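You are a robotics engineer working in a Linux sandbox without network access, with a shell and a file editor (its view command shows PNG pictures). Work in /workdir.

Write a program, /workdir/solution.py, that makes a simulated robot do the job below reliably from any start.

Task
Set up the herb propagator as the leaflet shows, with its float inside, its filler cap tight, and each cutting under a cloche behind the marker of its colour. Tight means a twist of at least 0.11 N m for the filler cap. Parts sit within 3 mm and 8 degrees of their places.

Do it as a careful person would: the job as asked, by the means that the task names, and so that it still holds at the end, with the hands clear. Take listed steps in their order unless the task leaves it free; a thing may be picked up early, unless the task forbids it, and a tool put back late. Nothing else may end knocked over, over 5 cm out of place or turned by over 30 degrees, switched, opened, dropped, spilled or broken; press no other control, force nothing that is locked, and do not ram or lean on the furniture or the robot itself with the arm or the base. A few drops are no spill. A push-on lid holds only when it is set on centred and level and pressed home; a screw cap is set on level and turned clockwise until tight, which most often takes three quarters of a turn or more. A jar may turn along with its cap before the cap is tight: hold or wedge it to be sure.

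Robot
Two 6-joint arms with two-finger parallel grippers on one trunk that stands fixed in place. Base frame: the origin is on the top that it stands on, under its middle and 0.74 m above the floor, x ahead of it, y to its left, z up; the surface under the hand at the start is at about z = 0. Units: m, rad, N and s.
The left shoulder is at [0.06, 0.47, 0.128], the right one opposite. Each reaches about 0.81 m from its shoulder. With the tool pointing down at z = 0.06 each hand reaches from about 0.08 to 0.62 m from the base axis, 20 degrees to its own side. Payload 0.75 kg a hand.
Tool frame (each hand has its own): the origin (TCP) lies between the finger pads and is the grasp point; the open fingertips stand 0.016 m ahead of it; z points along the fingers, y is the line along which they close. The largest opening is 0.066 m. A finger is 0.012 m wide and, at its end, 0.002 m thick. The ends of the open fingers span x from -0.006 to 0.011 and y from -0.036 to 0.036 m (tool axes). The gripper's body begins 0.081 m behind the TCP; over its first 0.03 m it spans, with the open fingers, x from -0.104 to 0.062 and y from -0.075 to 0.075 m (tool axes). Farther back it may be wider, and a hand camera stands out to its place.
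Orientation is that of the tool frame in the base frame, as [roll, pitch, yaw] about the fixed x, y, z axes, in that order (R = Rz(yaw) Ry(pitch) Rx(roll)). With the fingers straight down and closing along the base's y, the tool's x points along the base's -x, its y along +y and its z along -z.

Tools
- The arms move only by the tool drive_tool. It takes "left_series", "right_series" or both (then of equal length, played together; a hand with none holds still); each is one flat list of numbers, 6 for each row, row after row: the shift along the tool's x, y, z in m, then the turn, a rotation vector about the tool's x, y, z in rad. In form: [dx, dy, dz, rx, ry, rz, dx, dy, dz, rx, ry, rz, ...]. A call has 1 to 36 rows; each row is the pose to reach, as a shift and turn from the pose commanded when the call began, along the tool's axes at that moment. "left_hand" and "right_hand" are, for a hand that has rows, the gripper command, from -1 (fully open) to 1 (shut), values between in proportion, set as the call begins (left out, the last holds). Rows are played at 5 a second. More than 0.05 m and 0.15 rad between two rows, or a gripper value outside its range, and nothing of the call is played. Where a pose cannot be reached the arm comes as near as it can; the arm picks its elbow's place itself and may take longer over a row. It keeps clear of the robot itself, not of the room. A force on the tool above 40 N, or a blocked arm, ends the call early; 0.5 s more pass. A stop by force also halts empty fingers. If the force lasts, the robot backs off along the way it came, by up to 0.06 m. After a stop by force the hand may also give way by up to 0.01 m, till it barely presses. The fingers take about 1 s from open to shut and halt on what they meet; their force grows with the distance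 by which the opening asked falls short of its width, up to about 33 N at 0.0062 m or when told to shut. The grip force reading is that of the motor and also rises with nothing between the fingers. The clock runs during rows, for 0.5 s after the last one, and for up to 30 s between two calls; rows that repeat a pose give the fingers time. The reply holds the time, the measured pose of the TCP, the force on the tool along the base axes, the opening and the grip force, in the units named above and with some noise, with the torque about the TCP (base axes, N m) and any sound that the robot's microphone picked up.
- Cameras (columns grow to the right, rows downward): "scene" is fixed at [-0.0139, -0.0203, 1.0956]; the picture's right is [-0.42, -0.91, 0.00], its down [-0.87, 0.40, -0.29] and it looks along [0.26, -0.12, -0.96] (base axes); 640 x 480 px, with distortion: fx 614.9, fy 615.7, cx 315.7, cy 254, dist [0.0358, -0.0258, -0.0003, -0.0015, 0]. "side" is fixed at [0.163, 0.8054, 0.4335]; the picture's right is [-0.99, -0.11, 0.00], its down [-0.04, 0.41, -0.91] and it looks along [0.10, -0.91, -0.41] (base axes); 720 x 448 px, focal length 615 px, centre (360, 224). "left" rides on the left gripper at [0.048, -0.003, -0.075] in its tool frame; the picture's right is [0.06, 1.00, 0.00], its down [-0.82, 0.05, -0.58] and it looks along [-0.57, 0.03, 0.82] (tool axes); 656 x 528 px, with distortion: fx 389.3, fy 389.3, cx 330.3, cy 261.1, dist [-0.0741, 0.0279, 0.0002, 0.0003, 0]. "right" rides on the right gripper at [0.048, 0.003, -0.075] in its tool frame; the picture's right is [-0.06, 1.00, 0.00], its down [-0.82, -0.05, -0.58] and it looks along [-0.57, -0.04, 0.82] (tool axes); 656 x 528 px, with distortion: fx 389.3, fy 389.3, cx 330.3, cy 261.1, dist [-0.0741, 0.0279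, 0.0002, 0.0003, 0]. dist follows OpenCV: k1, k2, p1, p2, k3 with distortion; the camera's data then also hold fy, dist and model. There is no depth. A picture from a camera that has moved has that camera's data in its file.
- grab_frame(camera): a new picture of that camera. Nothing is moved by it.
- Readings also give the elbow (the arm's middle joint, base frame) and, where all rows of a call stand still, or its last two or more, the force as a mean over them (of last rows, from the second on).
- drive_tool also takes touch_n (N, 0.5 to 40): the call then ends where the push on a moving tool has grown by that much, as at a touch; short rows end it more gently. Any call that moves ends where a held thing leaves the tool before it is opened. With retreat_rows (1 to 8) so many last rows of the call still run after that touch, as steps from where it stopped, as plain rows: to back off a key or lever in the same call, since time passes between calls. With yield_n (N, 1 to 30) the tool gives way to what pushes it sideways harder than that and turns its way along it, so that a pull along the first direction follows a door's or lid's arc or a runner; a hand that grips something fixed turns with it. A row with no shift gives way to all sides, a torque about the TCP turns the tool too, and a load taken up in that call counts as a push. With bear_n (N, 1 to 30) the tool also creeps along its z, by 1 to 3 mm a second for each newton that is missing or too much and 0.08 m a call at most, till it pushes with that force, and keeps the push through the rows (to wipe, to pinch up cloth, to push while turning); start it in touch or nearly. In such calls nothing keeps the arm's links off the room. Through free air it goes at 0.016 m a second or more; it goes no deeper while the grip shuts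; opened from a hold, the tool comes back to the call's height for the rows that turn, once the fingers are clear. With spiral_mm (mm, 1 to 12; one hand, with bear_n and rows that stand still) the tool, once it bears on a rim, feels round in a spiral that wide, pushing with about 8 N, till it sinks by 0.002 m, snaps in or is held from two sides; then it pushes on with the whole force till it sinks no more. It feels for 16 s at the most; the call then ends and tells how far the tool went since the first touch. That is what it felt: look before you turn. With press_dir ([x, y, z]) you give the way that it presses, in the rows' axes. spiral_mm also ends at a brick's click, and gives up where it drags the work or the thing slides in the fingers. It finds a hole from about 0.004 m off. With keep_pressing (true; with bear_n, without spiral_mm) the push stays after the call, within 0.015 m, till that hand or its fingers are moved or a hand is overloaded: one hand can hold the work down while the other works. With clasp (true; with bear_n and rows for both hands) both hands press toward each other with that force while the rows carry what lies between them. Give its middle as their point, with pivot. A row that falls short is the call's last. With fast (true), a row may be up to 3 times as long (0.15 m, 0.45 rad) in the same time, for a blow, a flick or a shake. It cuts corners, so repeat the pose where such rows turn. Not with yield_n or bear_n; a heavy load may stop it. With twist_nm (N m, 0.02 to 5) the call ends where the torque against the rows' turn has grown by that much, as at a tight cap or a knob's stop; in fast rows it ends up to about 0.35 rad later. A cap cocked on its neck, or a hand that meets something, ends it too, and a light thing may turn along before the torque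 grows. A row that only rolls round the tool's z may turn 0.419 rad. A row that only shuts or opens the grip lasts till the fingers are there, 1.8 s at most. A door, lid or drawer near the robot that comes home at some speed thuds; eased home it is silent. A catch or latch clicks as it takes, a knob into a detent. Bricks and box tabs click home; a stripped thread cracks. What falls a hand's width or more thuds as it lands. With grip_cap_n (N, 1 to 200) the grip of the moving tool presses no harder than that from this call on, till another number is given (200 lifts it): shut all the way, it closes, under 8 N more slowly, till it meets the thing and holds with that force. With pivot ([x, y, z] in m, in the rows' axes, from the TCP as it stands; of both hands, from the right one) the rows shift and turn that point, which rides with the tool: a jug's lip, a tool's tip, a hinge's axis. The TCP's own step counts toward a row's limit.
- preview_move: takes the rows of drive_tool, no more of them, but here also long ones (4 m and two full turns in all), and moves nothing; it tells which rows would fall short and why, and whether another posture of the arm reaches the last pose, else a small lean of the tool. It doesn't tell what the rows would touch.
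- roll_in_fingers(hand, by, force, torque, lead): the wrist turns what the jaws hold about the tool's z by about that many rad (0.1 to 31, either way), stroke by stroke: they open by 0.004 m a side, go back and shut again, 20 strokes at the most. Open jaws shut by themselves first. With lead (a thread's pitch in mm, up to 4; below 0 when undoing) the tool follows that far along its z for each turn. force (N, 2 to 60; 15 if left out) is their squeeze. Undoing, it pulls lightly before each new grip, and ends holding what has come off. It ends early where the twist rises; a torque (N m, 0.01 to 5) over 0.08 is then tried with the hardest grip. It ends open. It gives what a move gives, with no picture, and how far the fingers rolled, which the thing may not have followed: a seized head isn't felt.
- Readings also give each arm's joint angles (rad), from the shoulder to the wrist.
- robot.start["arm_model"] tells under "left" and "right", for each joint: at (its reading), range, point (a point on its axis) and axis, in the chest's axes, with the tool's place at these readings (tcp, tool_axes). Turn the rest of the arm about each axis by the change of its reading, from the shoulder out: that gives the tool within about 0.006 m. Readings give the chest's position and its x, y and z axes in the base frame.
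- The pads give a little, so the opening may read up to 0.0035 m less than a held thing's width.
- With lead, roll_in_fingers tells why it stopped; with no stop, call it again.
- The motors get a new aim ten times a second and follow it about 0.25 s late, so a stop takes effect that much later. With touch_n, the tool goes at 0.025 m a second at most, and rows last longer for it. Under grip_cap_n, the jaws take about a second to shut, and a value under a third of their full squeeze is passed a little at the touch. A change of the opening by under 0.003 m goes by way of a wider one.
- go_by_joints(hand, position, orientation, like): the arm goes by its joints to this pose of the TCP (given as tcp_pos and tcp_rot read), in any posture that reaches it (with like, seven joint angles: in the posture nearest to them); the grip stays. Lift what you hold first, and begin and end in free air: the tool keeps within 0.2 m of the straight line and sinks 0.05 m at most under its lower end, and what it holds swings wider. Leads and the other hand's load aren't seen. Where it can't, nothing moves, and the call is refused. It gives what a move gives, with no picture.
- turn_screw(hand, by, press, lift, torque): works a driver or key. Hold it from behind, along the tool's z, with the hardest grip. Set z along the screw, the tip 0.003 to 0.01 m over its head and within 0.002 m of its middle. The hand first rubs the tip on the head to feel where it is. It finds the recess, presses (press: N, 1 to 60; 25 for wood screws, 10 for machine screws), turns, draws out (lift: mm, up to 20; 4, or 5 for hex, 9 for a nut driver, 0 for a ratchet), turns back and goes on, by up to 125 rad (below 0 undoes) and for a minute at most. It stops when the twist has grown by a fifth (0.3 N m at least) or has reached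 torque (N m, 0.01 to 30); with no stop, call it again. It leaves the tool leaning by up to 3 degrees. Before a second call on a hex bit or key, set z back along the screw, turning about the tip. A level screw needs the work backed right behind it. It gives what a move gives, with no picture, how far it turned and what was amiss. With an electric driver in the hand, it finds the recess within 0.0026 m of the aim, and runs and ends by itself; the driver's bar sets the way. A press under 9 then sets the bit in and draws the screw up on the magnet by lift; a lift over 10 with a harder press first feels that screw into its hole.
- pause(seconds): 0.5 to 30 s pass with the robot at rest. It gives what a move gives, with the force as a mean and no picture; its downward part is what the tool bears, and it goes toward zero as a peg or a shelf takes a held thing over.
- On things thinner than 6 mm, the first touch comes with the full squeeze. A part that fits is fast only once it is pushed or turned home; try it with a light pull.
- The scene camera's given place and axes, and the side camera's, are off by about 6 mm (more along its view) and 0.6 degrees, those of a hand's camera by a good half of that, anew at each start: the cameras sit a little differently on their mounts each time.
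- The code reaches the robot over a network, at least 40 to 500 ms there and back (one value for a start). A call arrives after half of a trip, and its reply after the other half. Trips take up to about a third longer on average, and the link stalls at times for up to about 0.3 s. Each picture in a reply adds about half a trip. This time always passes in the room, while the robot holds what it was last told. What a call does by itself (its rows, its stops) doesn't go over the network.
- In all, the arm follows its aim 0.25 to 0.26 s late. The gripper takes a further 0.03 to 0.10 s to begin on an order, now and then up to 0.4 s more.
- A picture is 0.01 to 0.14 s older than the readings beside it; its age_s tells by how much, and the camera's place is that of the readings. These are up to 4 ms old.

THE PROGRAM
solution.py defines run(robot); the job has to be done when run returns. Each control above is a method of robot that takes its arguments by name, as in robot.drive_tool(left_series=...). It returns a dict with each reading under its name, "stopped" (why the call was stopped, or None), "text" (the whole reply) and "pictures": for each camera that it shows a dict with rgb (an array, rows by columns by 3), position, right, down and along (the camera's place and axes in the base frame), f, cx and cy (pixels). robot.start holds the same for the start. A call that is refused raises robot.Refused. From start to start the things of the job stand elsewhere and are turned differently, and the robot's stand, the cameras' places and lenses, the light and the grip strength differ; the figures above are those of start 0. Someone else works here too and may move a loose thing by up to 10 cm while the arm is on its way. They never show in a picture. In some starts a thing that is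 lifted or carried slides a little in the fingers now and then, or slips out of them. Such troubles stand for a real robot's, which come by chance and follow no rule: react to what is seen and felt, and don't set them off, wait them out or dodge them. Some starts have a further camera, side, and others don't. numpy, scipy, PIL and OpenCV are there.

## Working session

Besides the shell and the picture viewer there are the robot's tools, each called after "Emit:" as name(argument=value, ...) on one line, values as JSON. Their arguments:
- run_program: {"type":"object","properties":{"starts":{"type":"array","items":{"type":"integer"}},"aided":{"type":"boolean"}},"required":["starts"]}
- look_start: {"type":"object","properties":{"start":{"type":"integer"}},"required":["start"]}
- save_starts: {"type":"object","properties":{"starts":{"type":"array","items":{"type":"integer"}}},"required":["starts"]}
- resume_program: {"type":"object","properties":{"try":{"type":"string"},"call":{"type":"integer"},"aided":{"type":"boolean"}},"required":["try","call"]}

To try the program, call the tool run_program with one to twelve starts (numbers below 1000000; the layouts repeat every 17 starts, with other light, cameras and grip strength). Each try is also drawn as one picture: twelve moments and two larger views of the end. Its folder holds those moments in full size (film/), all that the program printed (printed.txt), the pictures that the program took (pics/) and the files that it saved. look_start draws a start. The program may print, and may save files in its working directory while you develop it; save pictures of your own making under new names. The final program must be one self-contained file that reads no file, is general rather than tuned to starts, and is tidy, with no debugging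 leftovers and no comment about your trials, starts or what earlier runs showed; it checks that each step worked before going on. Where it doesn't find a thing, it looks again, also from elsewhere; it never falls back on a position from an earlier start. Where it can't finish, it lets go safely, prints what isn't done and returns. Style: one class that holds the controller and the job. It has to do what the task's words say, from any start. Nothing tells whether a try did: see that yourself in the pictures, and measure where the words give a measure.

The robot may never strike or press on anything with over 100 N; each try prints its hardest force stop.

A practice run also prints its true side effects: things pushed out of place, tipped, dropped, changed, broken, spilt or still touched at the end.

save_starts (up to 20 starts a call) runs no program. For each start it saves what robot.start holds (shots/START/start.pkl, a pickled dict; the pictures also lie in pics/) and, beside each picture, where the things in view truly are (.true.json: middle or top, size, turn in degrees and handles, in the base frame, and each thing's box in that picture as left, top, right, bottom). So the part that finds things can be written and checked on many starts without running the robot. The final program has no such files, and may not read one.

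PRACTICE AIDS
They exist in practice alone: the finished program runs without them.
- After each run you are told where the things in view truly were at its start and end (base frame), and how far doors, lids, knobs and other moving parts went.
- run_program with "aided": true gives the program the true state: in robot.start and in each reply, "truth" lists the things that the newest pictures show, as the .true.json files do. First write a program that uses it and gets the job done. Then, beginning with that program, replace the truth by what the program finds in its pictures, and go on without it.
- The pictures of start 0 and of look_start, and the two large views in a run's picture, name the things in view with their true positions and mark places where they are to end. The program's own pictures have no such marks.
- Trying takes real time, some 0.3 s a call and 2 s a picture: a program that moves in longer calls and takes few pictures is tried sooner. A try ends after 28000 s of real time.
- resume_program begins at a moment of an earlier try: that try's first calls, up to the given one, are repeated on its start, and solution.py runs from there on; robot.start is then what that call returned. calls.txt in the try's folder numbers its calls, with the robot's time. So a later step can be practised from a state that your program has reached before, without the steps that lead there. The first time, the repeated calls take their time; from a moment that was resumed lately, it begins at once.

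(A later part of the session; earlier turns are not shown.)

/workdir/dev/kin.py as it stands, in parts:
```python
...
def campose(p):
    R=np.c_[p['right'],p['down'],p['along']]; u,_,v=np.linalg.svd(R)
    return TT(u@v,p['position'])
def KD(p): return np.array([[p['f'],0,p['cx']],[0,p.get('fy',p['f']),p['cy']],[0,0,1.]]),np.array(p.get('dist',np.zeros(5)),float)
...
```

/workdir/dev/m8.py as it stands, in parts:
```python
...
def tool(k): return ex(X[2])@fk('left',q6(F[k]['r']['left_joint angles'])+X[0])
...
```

View /workdir/tmp/m1.jpg

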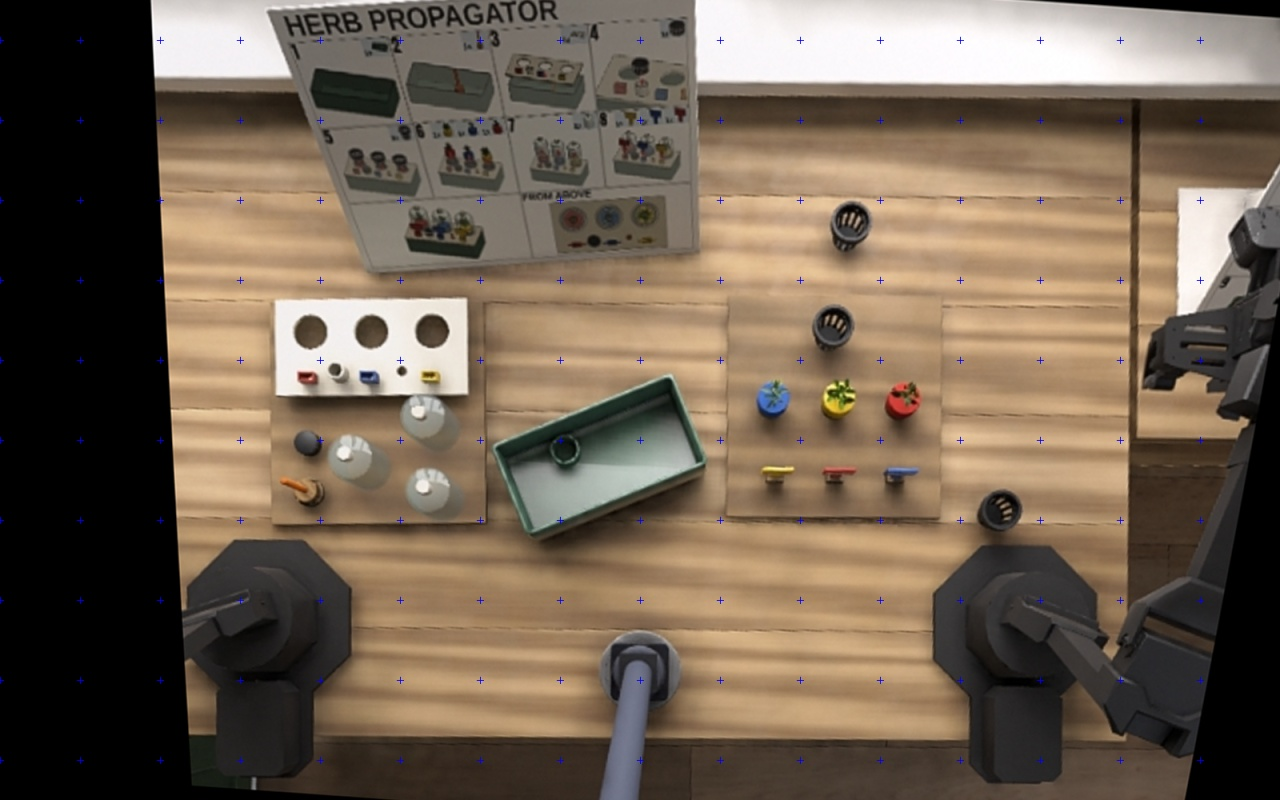

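```bash
cd /workdir && mkdir -p src && cat > src/a_geometry.py <<'E'
"""Sets up the herb propagator: float, deck, filler cap, net pots, cuttings, cloches, markers.

Every part has a shape model whose outline is fitted to the pictures. One Kalman filter keeps the
parts' poses together with the errors of the arms and cameras, so each look also calibrates the
robot. Grasps and paths are planned against these models, and each part is measured in its place
before the next one is fetched. Shapes are given in millimetres, all else in metres and radians.
"""
import itertools
from types import SimpleNamespace as Record

import cv2
import numpy as np
from scipy.spatial import ConvexHull, cKDTree
from scipy.spatial.transform import Rotation

MM = 0.001
DEG = np.pi / 180
X, Y, Z = np.eye(3)
norm = np.linalg.norm


# ---------------------------------------------------------------- poses

def shift(x=0.0, y=0.0, z=0.0):
    pose = np.eye(4)
    pose[:3, 3] = x, y, z
    return pose


def turn(axis, angle):
    i, j = {"x": (1, 2), "y": (2, 0), "z": (0, 1)}[axis]
    pose = np.eye(4)
    pose[i, i] = pose[j, j] = np.cos(angle)
    pose[j, i] = np.sin(angle)
    pose[i, j] = -pose[j, i]
    return pose


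def invert(pose):
    result = np.eye(4)
    result[:3, :3] = pose[:3, :3].T
    result[:3, 3] = -pose[:3, 3] @ pose[:3, :3]
    return result


def carry(pose, points):
    return points @ pose[:3, :3].T + pose[:3, 3]


def from_twist(twist):
    pose = shift(*twist[:3])
    pose[:3, :3] = cv2.Rodrigues(np.array(twist[3:], float))[0]
    return pose


def between(first, second):
    """The shift and rotation vector that lead from one pose to another, in the first one's axes."""
    step = invert(first) @ second
    return np.r_[step[:3, 3], Rotation.from_matrix(step[:3, :3]).as_rotvec()]


def adjoint(pose):
    result = np.kron(np.eye(2), pose[:3, :3])
    result[:3, 3:] = np.cross(pose[:3, 3], pose[:3, :3].T).T
    return result


def unit(vectors):
    return vectors / np.maximum(norm(vectors, axis=-1, keepdims=True), 1e-12)


def angle_between(first, second):
    return np.arccos(np.clip(unit(first) @ unit(second), -1, 1))


def ramp(value, zero, one):
    return np.clip((value - zero) / (one - zero), 0, 1)


# ---------------------------------------------------------------- arm

UPPER_ARM, FOREARM, HAND_LENGTH, ELBOW_CRANK = 0.30585, 0.3, 0.1997, 0.19595
JOINT_LOW = np.array([-2.9, -1.7, 0.42, -2.9, 0.3, -2.95])
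JOINT_HIGH = np.array([2.9, 1.17, 3.0, 2.9, 2.15, 2.95])
FULL_OPENING = 0.066
FINGERTIP = 16


def shoulder(side):
    return np.array([0.06, 0.47 * side, 0.128])


def arm_frames(side, joints):
    """Poses of the elbow, the wrist and the tool."""
    waist = shift(*shoulder(side)) @ turn("z", -side * joints[0])
    elbow = waist @ turn("y", joints[1] + ELBOW_CRANK) @ shift(z=UPPER_ARM)
    wrist = elbow @ turn("y", joints[2] - ELBOW_CRANK) @ shift(z=FOREARM)
    hand = wrist @ turn("z", -side * joints[3]) @ turn("y", joints[4]) @ turn("z", -side * joints[5])
    return elbow, wrist, hand @ shift(z=HAND_LENGTH)


def forward(side, joints):
    return arm_frames(side, joints)[2]


def inverse(side, tool):
    """Joint angles for a tool pose; out of reach, those of the stretched arm."""
    wrist = tool[:3, 3] - tool[:3, 2] * HAND_LENGTH - shoulder(side)
    heading = np.arctan2(wrist[1], wrist[0])
    cosine = (wrist @ wrist - UPPER_ARM ** 2 - FOREARM ** 2) / (2 * UPPER_ARM * FOREARM)
    bend = np.arccos(max(-1.0, min(1.0, cosine)))
    lean = (np.arctan2(np.hypot(*wrist[:2]), wrist[2])
            - np.arctan2(FOREARM * np.sin(bend), UPPER_ARM + FOREARM * np.cos(bend)))
    rest = (turn("z", heading) @ turn("y", lean + bend))[:3, :3].T @ tool[:3, :3]
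    return np.array([-side * heading, lean - ELBOW_CRANK, bend + ELBOW_CRANK,
                     -side * np.arctan2(rest[1, 2], rest[0, 2]), np.arccos(min(1.0, rest[2, 2])),
                     -side * np.arctan2(rest[2, 1], -rest[2, 0])])


def joint_room(joints):
    """How far the joints are from the nearest limit; negative beyond it."""
    return min((joints - JOINT_LOW).min(), (JOINT_HIGH - joints).min())


def servo_lead(joints, change):
    """What to add to a joint command against sag and friction when the joints are to move so."""
    elbow = 3.09 * np.sin(joints[1] + joints[2])
    upper = 5.83 * np.sin(joints[1] + ELBOW_CRANK) + elbow
    sag = np.array([0, 2.9 * upper, 2.6 * elbow, 0, 0, 0]) * 1e-3
    friction = np.array([3.2, 4 + 1.5 * abs(upper), 8.5, 3.5, 4.5, 3.5]) * 1e-3
    return np.clip(change * [3, 5, 5, 1, 1, 1], -friction, friction) - sag


# ---------------------------------------------------------------- solids

def ring(centre, radius, count):
    """Points on a level circle and their tangents."""
    angles = (np.arange(count) + 0.5) * 2 * np.pi / count
    spokes = np.c_[np.cos(angles), np.sin(angles), np.zeros(count)]
    return centre + radius * spokes, np.cross(Z, spokes)


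def stroke(start, end, pitch):
    """Points on a straight edge and their tangents."""
    count = int(norm(end - start) / pitch + 0.2)
    parts = (np.arange(count)[:, None] + 0.5) / max(count, 1)
    return start + (end - start) * parts, np.tile(unit(end - start), (count, 1))


def joined(curves):
    return tuple(np.vstack(column) for column in zip(*curves))


def wedge(corners, paint, pitch=3, bores=()):
    """A convex solid with eight corners, ordered like those of a box, and upright bores (x, y, r)."""
    corners, pitch = np.array(corners, float) * MM, pitch * MM
    bores = np.reshape(bores, (-1, 3)) * MM
    edges = [stroke(corners[i], corners[i | bit], pitch) for i in range(8) for bit in (1, 2, 4) if not i & bit]
    edges += [ring(np.array([x, y, corners[:, 2].max()]), r, int(8 + r / MM)) for x, y, r in bores]
    counts = [int(norm(corners[bit] - corners[0]) / max(pitch, 4 * MM)) + 2 for bit in (4, 2, 1)]
    grid = np.array(list(itertools.product(*[np.linspace(0, 1, count) for count in counts])))
    grid = grid[(grid % 1 == 0).any(1)]
    skin = np.abs(grid[:, None] - list(itertools.product((1, 0), repeat=3))).prod(2) @ corners
    planes = np.unique(ConvexHull(corners).equations.round(9), axis=0)
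    return Record(paint=paint, edges=joined(edges), skin=skin, hull=corners,
                  planes=planes, bores=bores, profile=None)


def block(xs, ys, zs, paint, pitch=3, bores=()):
    return wedge(list(itertools.product(xs, ys, zs)), paint, pitch, bores)


def lathe(profile, paint, pitch=3, at=(0, 0)):
    """A surface of revolution about an upright axis, from (radius, height) pairs."""
    profile, pitch, axis = np.array(profile, float) * MM, pitch * MM, np.r_[at, 0] * MM
    edges = joined([ring(axis + z * Z, r, int(2 * np.pi * r / pitch) + 3) for r, z in profile if r > 0])
    dense = np.vstack([np.linspace(a, b, int(norm(b - a) / (1.5 * pitch)) + 2)
                       for a, b in zip(profile, profile[1:])])
    skin = np.vstack([ring(axis + z * Z, r, int(5 * r / pitch) + 1)[0] for r, z in np.unique(dense, axis=0)])
    return Record(paint=paint, edges=edges, skin=skin, hull=edges[0], profile=profile, axis=axis, pitch=pitch)


def contour(solid, eye):
    """Points and tangents of all the lines at which a solid may show an edge to the eye."""
    if solid.profile is None:
        return solid.edges
    curves = [solid.edges]
    eye = eye - solid.axis
    bearing, away = np.arctan2(eye[1], eye[0]), max(np.hypot(*eye[:2]), 1e-6)
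    for (r0, z0), (r1, z1) in zip(solid.profile, solid.profile[1:]):
        cosine = (r0 + (r1 - r0) * (eye[2] - z0) / (z1 - z0)) / away if z0 != z1 else 1
        if abs(cosine) < 1:
            for angle in (bearing + np.arccos(cosine), bearing - np.arccos(cosine)):
                spoke = np.array([np.cos(angle), np.sin(angle), 0])
                ends = solid.axis + r0 * spoke + z0 * Z, solid.axis + r1 * spoke + z1 * Z
                curves.append(stroke(*ends, solid.pitch))
    return joined(curves)


def depth_to(solid, eye, rays):
    """How far each ray from the eye runs before it meets the solid."""
    with np.errstate(all="ignore"):
        if solid.profile is None:
            slope = rays @ solid.planes[:, :3].T
            cut = -(solid.planes[:, :3] @ eye + solid.planes[:, 3]) / slope
            enter, leave = np.where(slope < 0, cut, 0).max(1), np.where(slope >= 0, cut, 9).min(1)
            met = enter < leave
            for x, y, r in solid.bores:
                met &= np.maximum(*[norm(eye[:2] + rays[:, :2] * t[:, None] - (x, y), axis=1)
                                    for t in (enter, leave)]) > r
            return np.where(met, enter, np.inf)
        eye = eye - solid.axis
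        depth = np.full(len(rays), np.inf)
        square, mixed, away = (rays[:, :2] ** 2).sum(1), rays[:, :2] @ eye[:2], eye[:2] @ eye[:2]
        for (r0, z0), (r1, z1) in zip(solid.profile, solid.profile[1:]):
            if z0 == z1:
                t = (z0 - eye[2]) / rays[:, 2]
                r = np.sqrt(away + 2 * mixed * t + square * t * t)
                depth = np.where((t > 0) & (t < depth) & ((r - r0) * (r - r1) <= 0), t, depth)
                continue
            flare = (r1 - r0) / (z1 - z0)
            r = r0 + flare * (eye[2] - z0)
            a, b = square - (flare * rays[:, 2]) ** 2, mixed - r * flare * rays[:, 2]
            root = np.sqrt(b * b - a * (away - r * r))
            for t in ((-b - root) / a, (-b + root) / a):
                z = eye[2] + t * rays[:, 2]
                depth = np.where((t > 0) & (t < depth) & ((z - z0) * (z - z1) <= 0), t, depth)
        return depth


def shape_of(solids):
    skin = np.vstack([solid.skin for solid in solids])
    middle = (skin.min(0) + skin.max(0)) / 2
    return Record(solids=solids, skin=skin, middle=middle, radius=norm(skin - middle, axis=1).max())


def cast(bodies, spots):
    """Depth and paint that a camera sees at the spots (x/z, y/z); bodies are (shape, pose) pairs."""
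    rays = np.c_[spots, np.ones(len(spots))]
    directions = unit(rays)
    depth, paint = np.full(len(rays), np.inf), np.full(len(rays), "", "U6")
    for shape, pose in bodies:
        middle = carry(pose, shape.middle)
        near = np.flatnonzero(middle @ middle - (directions @ middle) ** 2 < shape.radius ** 2 * 1.02)
        if not len(near):
            continue
        eye, local = invert(pose)[:3, 3], rays[near] @ pose[:3, :3]
        for solid in shape.solids:
            found = depth_to(solid, eye, local)
            first = found < depth[near]
            depth[near[first]], paint[near[first]] = found[first], solid.paint
    return depth, paint


E
cat > src/b_models.py <<'E'
# ---------------------------------------------------------------- the kit, the hand and the room

STATIONS = {"red": -75, "blue": 0, "yellow": 75}
POT_ROW, MARKER_ROW, NECK, WELL = 19, -40, (-37.5, -34), (37.5, -30)


def grip(at, width, bite, top, floor, closing=None, cost=0.0):
    """A place to pinch a part.

    The fingertips reach `bite` beyond the point `at`. A leaning hand holds higher, up to `top`, to
    keep its tips above `floor`. `closing` is the bearing of the line along which the fingers
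    close, or None where the part is round.
    """
    return Record(at=at, width=width * MM, bite=bite, top=top, floor=floor, closing=closing, cost=cost)


def part(kind, solids, paints, rests, grips=(), colour=None, round_=True, entry=0):
    """A part, with its origin under its middle.

    `paints` weighs the colours by which it is found, the first being the main one. `rests` holds
    the ways it may lie, as (rotation, height over the table, spread of its tilt). `entry` is how
    far above its place it first meets the parts that are there already.
    """
    shape = shape_of(solids)
    poses = []
    for rotation, height, wobble in rests:
        centred = rotation @ shift(*-shape.middle)
        poses.append((shift(z=height * MM - carry(centred, shape.skin)[:, 2].min()) @ centred, wobble))
    return Record(kind=kind, name=f"{colour} {kind}" if colour else kind, colour=colour, shape=shape,
                  paints=paints, rests=poses, grips=grips, round=round_, entry=entry * MM)


def tipped(degrees, height=4, wobble=0.03):
    return turn("y", degrees * DEG), height, wobble


def make_trough():
    walls = [block((-118, 118), ys, (2, 60.5), "green", 7) for ys in ((-59, -54), (54, 59))]
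    walls += [block(xs, (-59, 59), (2, 60.5), "green", 7) for xs in ((-118, -113), (113, 118))]
    inside = [block((-116, 116), (-57, 57), (3, 5), "green", 60),
              lathe([(18.2, 27.3), (15.2, 27.3)], "bright", 5, WELL)]
    return part("trough", walls + inside, {"green": 1}, [tipped(0, 2, 0.001)], round_=False)


def make_deck():
    bores = [(x, POT_ROW, 21) for x in STATIONS.values()] + [(*WELL, 5.9)]
    solids = [block((-118, 118), (-59, 59), (-0.01, 0), "white", 6, bores),
              lathe([(11, 0), (11, 20), (7.9, 20)], "white", 3, NECK),
              lathe([(7.9, 20), (0, 20)], "plain", 9, NECK)]
    solids += [block((x - 9.6, x + 9.6), (MARKER_ROW - 5.6, MARKER_ROW + 5.6), (0, 15.8), colour)
               for colour, x in STATIONS.items()]
    grips = [grip((0, MARKER_ROW, 10), 11.2, 7, 13, 2, 90),
             grip((0, MARKER_ROW, 10), 19.2, 7, 13, 2, 0, cost=0.6),
             grip((*NECK, 12), 22, 9, 16, 2, 42, cost=0.9)]
    return part("deck", solids, {"white": 0.6, "red": 0.2, "yellow": 0.2}, [tipped(0, 24, 0.08)], grips,
                round_=False, entry=24)


def make_float():
    solids = [lathe([(4, 18.5), (4, 79.6), (0, 79.6)], "orange", 2),
              lathe([(0, 18.5), (14, 18.5)], "bright"), lathe([(0, 0), (14, 0), (14, 18.4)], "")]
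    return part("float", solids, {"orange": 1}, [tipped(0, 6), tipped(95, 4, 0.1)],
                [grip((0, 0, 72), 8, 8, 75, 60)], entry=23)


def make_cap():
    solids = [lathe([(0, 0.5), (15.2, 0.5), (15.2, 13.5), (0, 13.5)], "black", 2.5)]
    return part("cap", solids, {"black": 1}, [tipped(0, 6), tipped(90)],
                [grip((0, 0, 9), 30, 6, 12, 2.5)], entry=6)


def make_pot():
    solids = [lathe([(0, 0.3), (16, 0.3), (20.5, 36.3), (24.5, 36.3), (24.5, 47.6), (0, 47.6)], "black")]
    grips = [grip((0, 0, 43.5), 49, 6, 45.5, 37), grip((0, 0, 42), 49, 9, 45.5, 35, cost=0.1)]
    return part("pot", solids, {"black": 1}, [tipped(0), tipped(77, 4, 0.04), tipped(180)], grips, entry=36)


def make_cutting(colour):
    solids = [lathe([(0, 14.4), (19.4, 14.4), (19.4, 35.6), (0, 35.6)], colour),
              lathe([(0, 0), (1.8, 0), (1.8, 14.4)], "leaf"),
              lathe([(4, 35.6), (5, 46), (14, 55), (13, 66), (0, 74)], "leaf")]
    grips = [grip((0, 0, 31.5), 39, 5, 33.5, 25.5)]
    return part("cutting", solids, {colour: 0.75, "leaf": 0.25},
                [tipped(0, 10, 0.05), tipped(100, 2, 0.12), tipped(38, 4, 0.1)], grips, colour, entry=25)


def make_cloche():
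    solids = [lathe([(28.9, 0), (28.9, 59), (26.7, 66.5), (16, 73), (0, 73)], "glass", 4),
              lathe([(7.9, 73), (7.9, 86), (0, 86)], "white")]
    return part("cloche", solids, {"glass": 0.85, "white": 0.15}, [tipped(0, 6, 0.02), tipped(90, 4, 0.06)],
                [grip((0, 0, 81), 16, 6, 84, 74.5)], entry=62)


def make_marker(colour):
    solids = [block((-19, 19), (-1.6, 1.6), (28.5, 51.8), colour, 2),
              block((-6.1, 6.1), (-1.6, 1.6), (0, 28.5), colour, 3)]
    grips = [grip((0, 0, 44), 4, 9, 46, 28, 90), grip((0, 0, 43), 38, 8, 46, 28, 0, cost=0.3),
             grip((0, 0, 41), 38, 0.5, 41, 28, 0, cost=1.5)]
    return part("marker", solids, {colour: 1}, [tipped(0, 8), (turn("x", 90 * DEG), 4, 0.08)], grips, colour,
                round_=False, entry=16)


def make_leaflet():
    sheet = [(x + back, y, z) for back in (0, 3) for y in (-210, 210) for x, z in ((0, 2), (148, 258))]
    return part("leaflet", [wedge(sheet, "glass", 12)], {"glass": 1}, [tipped(0, 2, 0.01)], round_=False)


def make_kit():
    kit = [make_leaflet(), make_trough(), make_deck(), make_float()]
    kit += [make(colour) for make in (make_cutting, make_marker) for colour in STATIONS]
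    return kit + [make() for make in (make_pot, make_cloche) for _ in STATIONS] + [make_cap()]


def finger_solids(half_opening, sign, paint="black"):
    tip = [(-16, 3.9, -25), (-1.7, 0, 15.3), (-20, 20, -25), (-1.7, 2.7, 15.3),
           (19, 3.9, -25), (8, 0, 15.3), (16.3, 20, -25), (8, 2.7, 15.3)]
    root = [(-28, 4, -75), (-24, 3.9, -25), (-28, 28, -75), (-24, 24, -25),
            (30, 4, -75), (26, 3.9, -25), (30, 28, -75), (26, 26, -25)]
    return [wedge([(x, sign * (y + half_opening / MM), z) for x, y, z in corners], colour, pitch)
            for corners, colour, pitch in ((tip, paint, 2), (root, "blind", 12))]


FINGER = finger_solids(0, 1)
HAND_BODY = [block((-36, 32), (-78, 78), (-98, -73), "blind", 15),
             block((30, 64), (-14, 14), (-93, -71), "blind", 15),
             block((-108, -30), (-27, 27), (-138, -98), "blind", 15),
             block((-38, 34), (-40, 40), (-230, -98), "blind", 15)]
HAND = shape_of(HAND_BODY)
LINK = shape_of([block((-35, 35), (-40, 40), (-300, 20), "blind", 20)])
ROBOT_FEET = [shape_of([lathe([(110, 0), (110, 22), (65, 22), (65, 165), (0, 165)], "blind", 12, (60, y)),
                        block((-125, 0), (y - 55, y + 55), (0, 70), "blind", 20)]) for y in (470, -470)]
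MAST = shape_of([lathe([(52, 0), (52, 30), (35, 80), (0, 80)], "blind", 10),
                 wedge([(x + back, y, z) for x in (-25, 25) for y in (-25, 25)
                        for back, z in ((0, 60), (-150, 500))], "blind", 15)])
SILL = shape_of([block((660, 700), (-800, 800), (60, 130), "blind", 25)])
FIXTURES = ROBOT_FEET + [MAST, SILL]
TRAY = shape_of([lathe([(15, 8), (15, 24), (0, 24)], "", 4, (x, 90)) for x in (-80, 0, 80)]
                + [block((x - 10, x + 10), (-6, 6), (8, 24), "blind", 4) for x in (-75, 0, 75)])
TRAY_BOARD = block((-135, 135), (-50, 230), (0, 8), "", 25)


E
cat > src/c_vision.py <<'E'
# ---------------------------------------------------------------- pictures

def likeness(rgb, paint):
    """How much each pixel looks like a paint rather than like the wooden table."""
    r, g, b = np.moveaxis(rgb, -1, 0)
    top = np.maximum(np.maximum(r, g), b) + 8
    if paint == "white":
        low = np.minimum(np.minimum(r, g), b)
        return low / 255 * ramp(low / top, 0.35, 0.8)
    if paint == "glass":
        return ramp((r - b) / top, 0.55, 0.05) * ramp(top, 35, 80) * ramp((g - r) / top, 0.22, 0.1)
    if paint == "black":
        return ramp(np.log(top), 5.4, 3.9) * ramp((r - b) / top, 0.55, 0.12) * ramp((g - r) / top, 0.25, 0.08)
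    if paint == "red":
        return ramp((r - g) / top, 0.28, 0.55) * ramp((g - b) / top, 0.28, 0.14)
    if paint == "blue":
        return ramp((b - r) / top, 0.1, 0.4) * ramp((b - g) / top, 0.0, 0.12)
    if paint == "yellow":
        return ramp((2 * g - b - r) / top, 0.1, 0.35) * ramp((g - r) / top, 0.08, 0.01)
    if paint == "orange":
        return ramp((r - b) / top, 0.45, 0.75) * ramp((g - b) / top, 0.1, 0.2) * ramp((r - g) / top, 0.1, 0.4)
    if paint == "green":
        return ramp((g - r) / top, -0.06, 0.14) * ramp((b - g) / top, 0.12, 0.02)
    if paint == "leaf":
        return ramp((g - r) / top, -0.06, 0.06) * ramp((g - b) / top, 0.05, 0.2)
    if paint == "bright":
        return np.log(top) / 1.5
    return np.zeros_like(r)


def view_of(picture):
    axes = Rotation.from_matrix(np.c_[picture["right"], picture["down"], picture["along"]])
    return Record(rgb=cv2.GaussianBlur(np.asarray(picture["rgb"], np.float32), (0, 0), 0.7), maps={},
                  size=np.array(np.shape(picture["rgb"])[1::-1]), f=picture["f"],
                  focal=np.array([picture["f"], picture.get("fy", picture["f"])]),
                  centre=np.array([picture["cx"], picture["cy"]]) - 0.5,
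                  lens=picture.get("dist", np.zeros(5)),
                  pose=from_twist(np.r_[picture["position"], axes.as_rotvec()]))


def paint_map(view, paint):
    if paint not in view.maps:
        view.maps[paint] = likeness(view.rgb, paint).astype(np.float32)
    return view.maps[paint]


def spots_of(points):
    return points[..., :2] / np.maximum(points[..., 2:], 1e-3)


def pixels(view, spots):
    x, y = spots[..., 0], spots[..., 1]
    k1, k2, p1, p2, k3 = view.lens
    square = np.minimum(x * x + y * y, 2.0)
    gain = 1 + square * (k1 + square * (k2 + square * k3))
    skew = np.clip(2 * (p1 * y + p2 * x), -0.1, 0.1)
    bent = np.stack([x * (gain + skew) + p2 * square, y * (gain + skew) + p1 * square], -1)
    return bent * view.focal + view.centre


def sample(image, at):
    return cv2.remap(image, at.astype(np.float32), None, cv2.INTER_LINEAR, borderMode=cv2.BORDER_REPLICATE)


def in_frame(view, at, margin=3):
    return ((at > margin) & (at < view.size - 1 - margin)).all(-1)


def uncovered(view, bodies, paints):
    """A picture that is 0 where the bodies' solids of these paints show, and 1 elsewhere."""
    mask = np.ones(view.size[::-1], np.uint8)
    for shape, pose in bodies:
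        for solid in (solid for solid in shape.solids if solid.paint in paints):
            points = carry(pose, solid.skin)
            points = points[points[:, 2] > 0.01]
            if len(points) > 3:
                cv2.fillConvexPoly(mask, cv2.convexHull(pixels(view, spots_of(points)).astype(np.int32)), 0)
    mask[[0, -1]] = mask[:, [0, -1]] = 0
    return cv2.erode(mask, np.ones((5, 5), np.uint8)).astype(np.float32)


def visible_edges(view, shape, pose, others):
    """The points of a shape's contour at which the picture should change from one paint to another."""
    points, tangents = joined([contour(solid, invert(pose)[:3, 3]) for solid in shape.solids])
    seen, tangents = carry(pose, points), tangents @ pose[:3, :3].T
    spots = spots_of(seen)
    along = tangents[:, :2] - spots * tangents[:, 2:]
    normals = unit(along[:, ::-1] * [1, -1])

    def sides(bodies, chosen):
        nudge = normals[chosen] * 0.2 / view.f
        found = cast(bodies, np.r_[spots[chosen] - nudge, spots[chosen] + nudge])
        return [column.reshape(2, -1) for column in found]

    def shows(chosen, depth, paint):
        return ((paint[0] != paint[1]) & ~np.isin(paint, ("blind", "leaf")).any(0)
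                & (depth.min(0) > seen[chosen, 2] - 4 * MM))

    chosen = np.flatnonzero((seen[:, 2] > 0.02) & (norm(along, axis=1) > 0.25))
    depth, paint = sides([(shape, pose)], chosen)
    keep = shows(chosen, depth, paint)
    whole = max(keep.sum(), 1)
    keep &= in_frame(view, pixels(view, spots[chosen]))
    chosen, depth, paint = chosen[keep], depth[:, keep], paint[:, keep]
    other_depth, other_paint = sides(others, chosen)
    other_paint[(other_paint == "blind") & (other_depth > seen[chosen, 2] + 0.02)] = ""
    depth, paint = np.minimum(depth, other_depth), np.where(other_depth < depth, other_paint, paint)
    keep = shows(chosen, depth, paint)
    chosen = chosen[keep]
    return Record(points=points[chosen], spots=spots[chosen], normals=normals[chosen], paints=paint[:, keep],
                  exposed=len(chosen) / whole)


def find_edges(view, edges, reach):
    """How many pixels along its normal each edge shows in the picture, and whether it does."""
    steps = np.arange(-reach - 3.0, reach + 4)
    at = pixels(view, edges.spots[:, None] + edges.normals[:, None] * steps[:, None] / view.f)
    fitting = np.zeros(at.shape[:2])
    for paint in set(edges.paints.ravel()) - {""}:
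        sign = (edges.paints[0] == paint) * 1.0 - (edges.paints[1] == paint)
        fitting += sign[:, None] * sample(paint_map(view, paint), at)
    contrast = (fitting[:, :-6] + fitting[:, 1:-5] - fitting[:, 5:-1] - fitting[:, 6:]) / 2
    colours = sample(view.rgb, at)
    slope = norm(colours[:, 3:-1] - colours[:, 1:-3], axis=2)
    before, here, after, steps = slope[:, :-2], slope[:, 1:-1], slope[:, 2:], steps[3:-3]
    score = np.minimum(contrast, 0.6) * np.sqrt(np.minimum(here, 60))
    score *= (here >= before) & (here > after) & (here > 4) & (contrast > 0.06)
    score *= np.exp(-0.5 * (steps / (0.7 * reach + 0.5)) ** 2)
    best = np.arange(len(score)), score.argmax(1)
    bend = np.minimum(before[best] - 2 * here[best] + after[best], -1e-6)
    return steps[best[1]] + 0.5 * (before[best] - after[best]) / bend, score[best] > 0


def fit_outline(view, shape, expected, spread, others, reach, guess=None):
    """Moves a shape, expected at a pose before the camera, until its edges lie on the picture's.

    Returns None if too little of it is in sight.
    """
    pose, prior = expected if guess is None else guess, np.linalg.inv(spread)
    for span in [span for span in (24, 16, 10, 6, 4) if span <= reach] + [3, 3]:
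        edges = visible_edges(view, shape, pose, others)
        if len(edges.points) < 12:
            return None
        offset, found = find_edges(view, edges, span)
        target = (edges.spots * edges.normals).sum(1) + offset / view.f
        for scale in np.array([2, 2, 1, 1]) * max(span / 5, 0.7):
            seen = carry(pose, edges.points)
            level = (spots_of(seen) * edges.normals).sum(1)
            miss = (target - level) * view.f
            pull = (np.c_[edges.normals, -level] / seen[:, 2:] * view.f) @ pose[:3, :3]
            slopes = np.c_[pull, np.cross(edges.points, pull)]
            weight = found / (1 + (miss / scale) ** 2) ** 2 / (2 * scale) ** 2
            information = slopes.T @ (slopes * weight[:, None])
            push = slopes.T @ (weight * miss) - prior @ between(expected, pose)
            pose = pose @ from_twist(np.linalg.solve(information + prior, push))
    change = between(expected, pose)
    matched = found & (np.abs(miss) < max(1.2, 0.5 * MM * view.f / seen[:, 2].mean()))
    return Record(pose=pose, information=information, evidence=(information + prior) @ change, edges=edges,
                  surprise=change @ prior @ change, matched=matched, share=matched.mean())


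def fit_noise(view, fit):
    """The covariance that blur, glare and flaws of the model leave in a fitted pose."""
    middle = fit.edges.points.mean(0)
    sight = middle - invert(fit.pose)[:3, 3]
    size = 2 * norm(fit.edges.points - middle, axis=1).mean()
    flaw = (0.3 * norm(sight) / view.f + 0.15 * MM) / fit.share ** 2
    noise = np.diag(np.repeat([flaw, flaw / size + 0.001], 3) ** 2)
    noise[:3, :3] += np.outer(sight, sight) * (flaw / size) ** 2
    lever = adjoint(shift(*middle))
    return lever @ noise @ lever.T


def match_silhouettes(view, thing, poses, free, slack):
    """Slides the thing's silhouette over the picture by up to `slack`, for poses that share a line of sight.

    Returns, for each pose, how well the silhouette fits at best and the spot where its middle then is.
    """
    middle = carry(poses[0], thing.shape.middle)
    half = 30 if thing.kind in ("deck", "marker", "float") else 16
    pitch = 1.15 * thing.shape.radius * norm(middle) / middle[2] ** 2 / half
    play = int(slack / middle[2] / pitch) + 1
    steps = np.arange(-half - play, half + play + 1) * pitch
    grid = np.stack(np.meshgrid(steps, steps), -1) + spots_of(middle)
    at = pixels(view, grid)
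    clear = sample(free, at) > 0.5
    if not clear.any():
        return []
    patches = {}
    for paint in thing.paints:
        patch = sample(paint_map(view, paint), at)
        patch[~clear] = np.median(patch[clear])
        patches[paint] = cv2.GaussianBlur(patch, (0, 0), 0.8)
    results = []
    for pose in poses:
        drawn = cast([(thing.shape, pose)], grid[play:-play, play:-play].reshape(-1, 2))[1]
        score = np.zeros((2 * play + 1, 2 * play + 1), np.float32)
        for paint, weight in thing.paints.items():
            stencil = (drawn == paint).reshape(2 * half + 1, -1).astype(np.float32)
            if stencil.any() and patches[paint].max() > 0.05:
                stencil = cv2.GaussianBlur(stencil, (0, 0), 0.8)
                score += weight * cv2.matchTemplate(patches[paint], stencil, cv2.TM_CCOEFF_NORMED)
        row, column = np.unravel_index(score.argmax(), score.shape)
        results.append((score[row, column], grid[row + half, column + half]))
    return results


def likely_spots(view, camera, thing, free, around, extent):
    """The spots of the picture at which the thing's main paint gathers, within a square on the table."""
    pitch, height = 4 * MM, carry(thing.rests[0][0], thing.shape.middle)[2]
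    xs, ys = np.meshgrid(np.arange(-0.06, 0.72, pitch), np.arange(-0.72, 0.72, pitch), indexing="ij")
    seen = carry(invert(camera), np.stack([xs, ys, np.full(xs.shape, height)], -1))
    spots = spots_of(seen)
    at = pixels(view, spots)
    clear = sample(free, at) * (seen[..., 2] > 0.05).astype(np.float32)
    paint = sample(paint_map(view, next(iter(thing.paints))), at) * clear
    size = (0.15 if thing.kind in ("marker", "float") else 0.3) * thing.shape.radius / pitch
    window = (2 * int(4 * size) + 1,) * 2
    ground = cv2.blur(paint, window) / np.maximum(cv2.blur(clear, window), 1e-3)
    heat = cv2.GaussianBlur(paint - ground * clear, (0, 0), size)
    heat[np.maximum(np.abs(xs - around[0]), np.abs(ys - around[1])) > extent] = 0
    found, least = [], max(0.05, 0.3 * heat.max())
    while len(found) < 6 and heat.max() > least:
        peak = np.unravel_index(heat.argmax(), heat.shape)
        found.append(spots[peak])
        heat[np.hypot(xs - xs[peak], ys - ys[peak]) < thing.shape.radius] = 0
    return found


def on_level(camera, spot, height):
    """Where the line of sight through a spot reaches a height."""
    ray = camera[:3, :3] @ np.r_[spot, 1]
    return camera[:3, 3] + ray * (height - camera[2, 3]) / min(ray[2], -0.05)


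E
```

```text
(no output)
```

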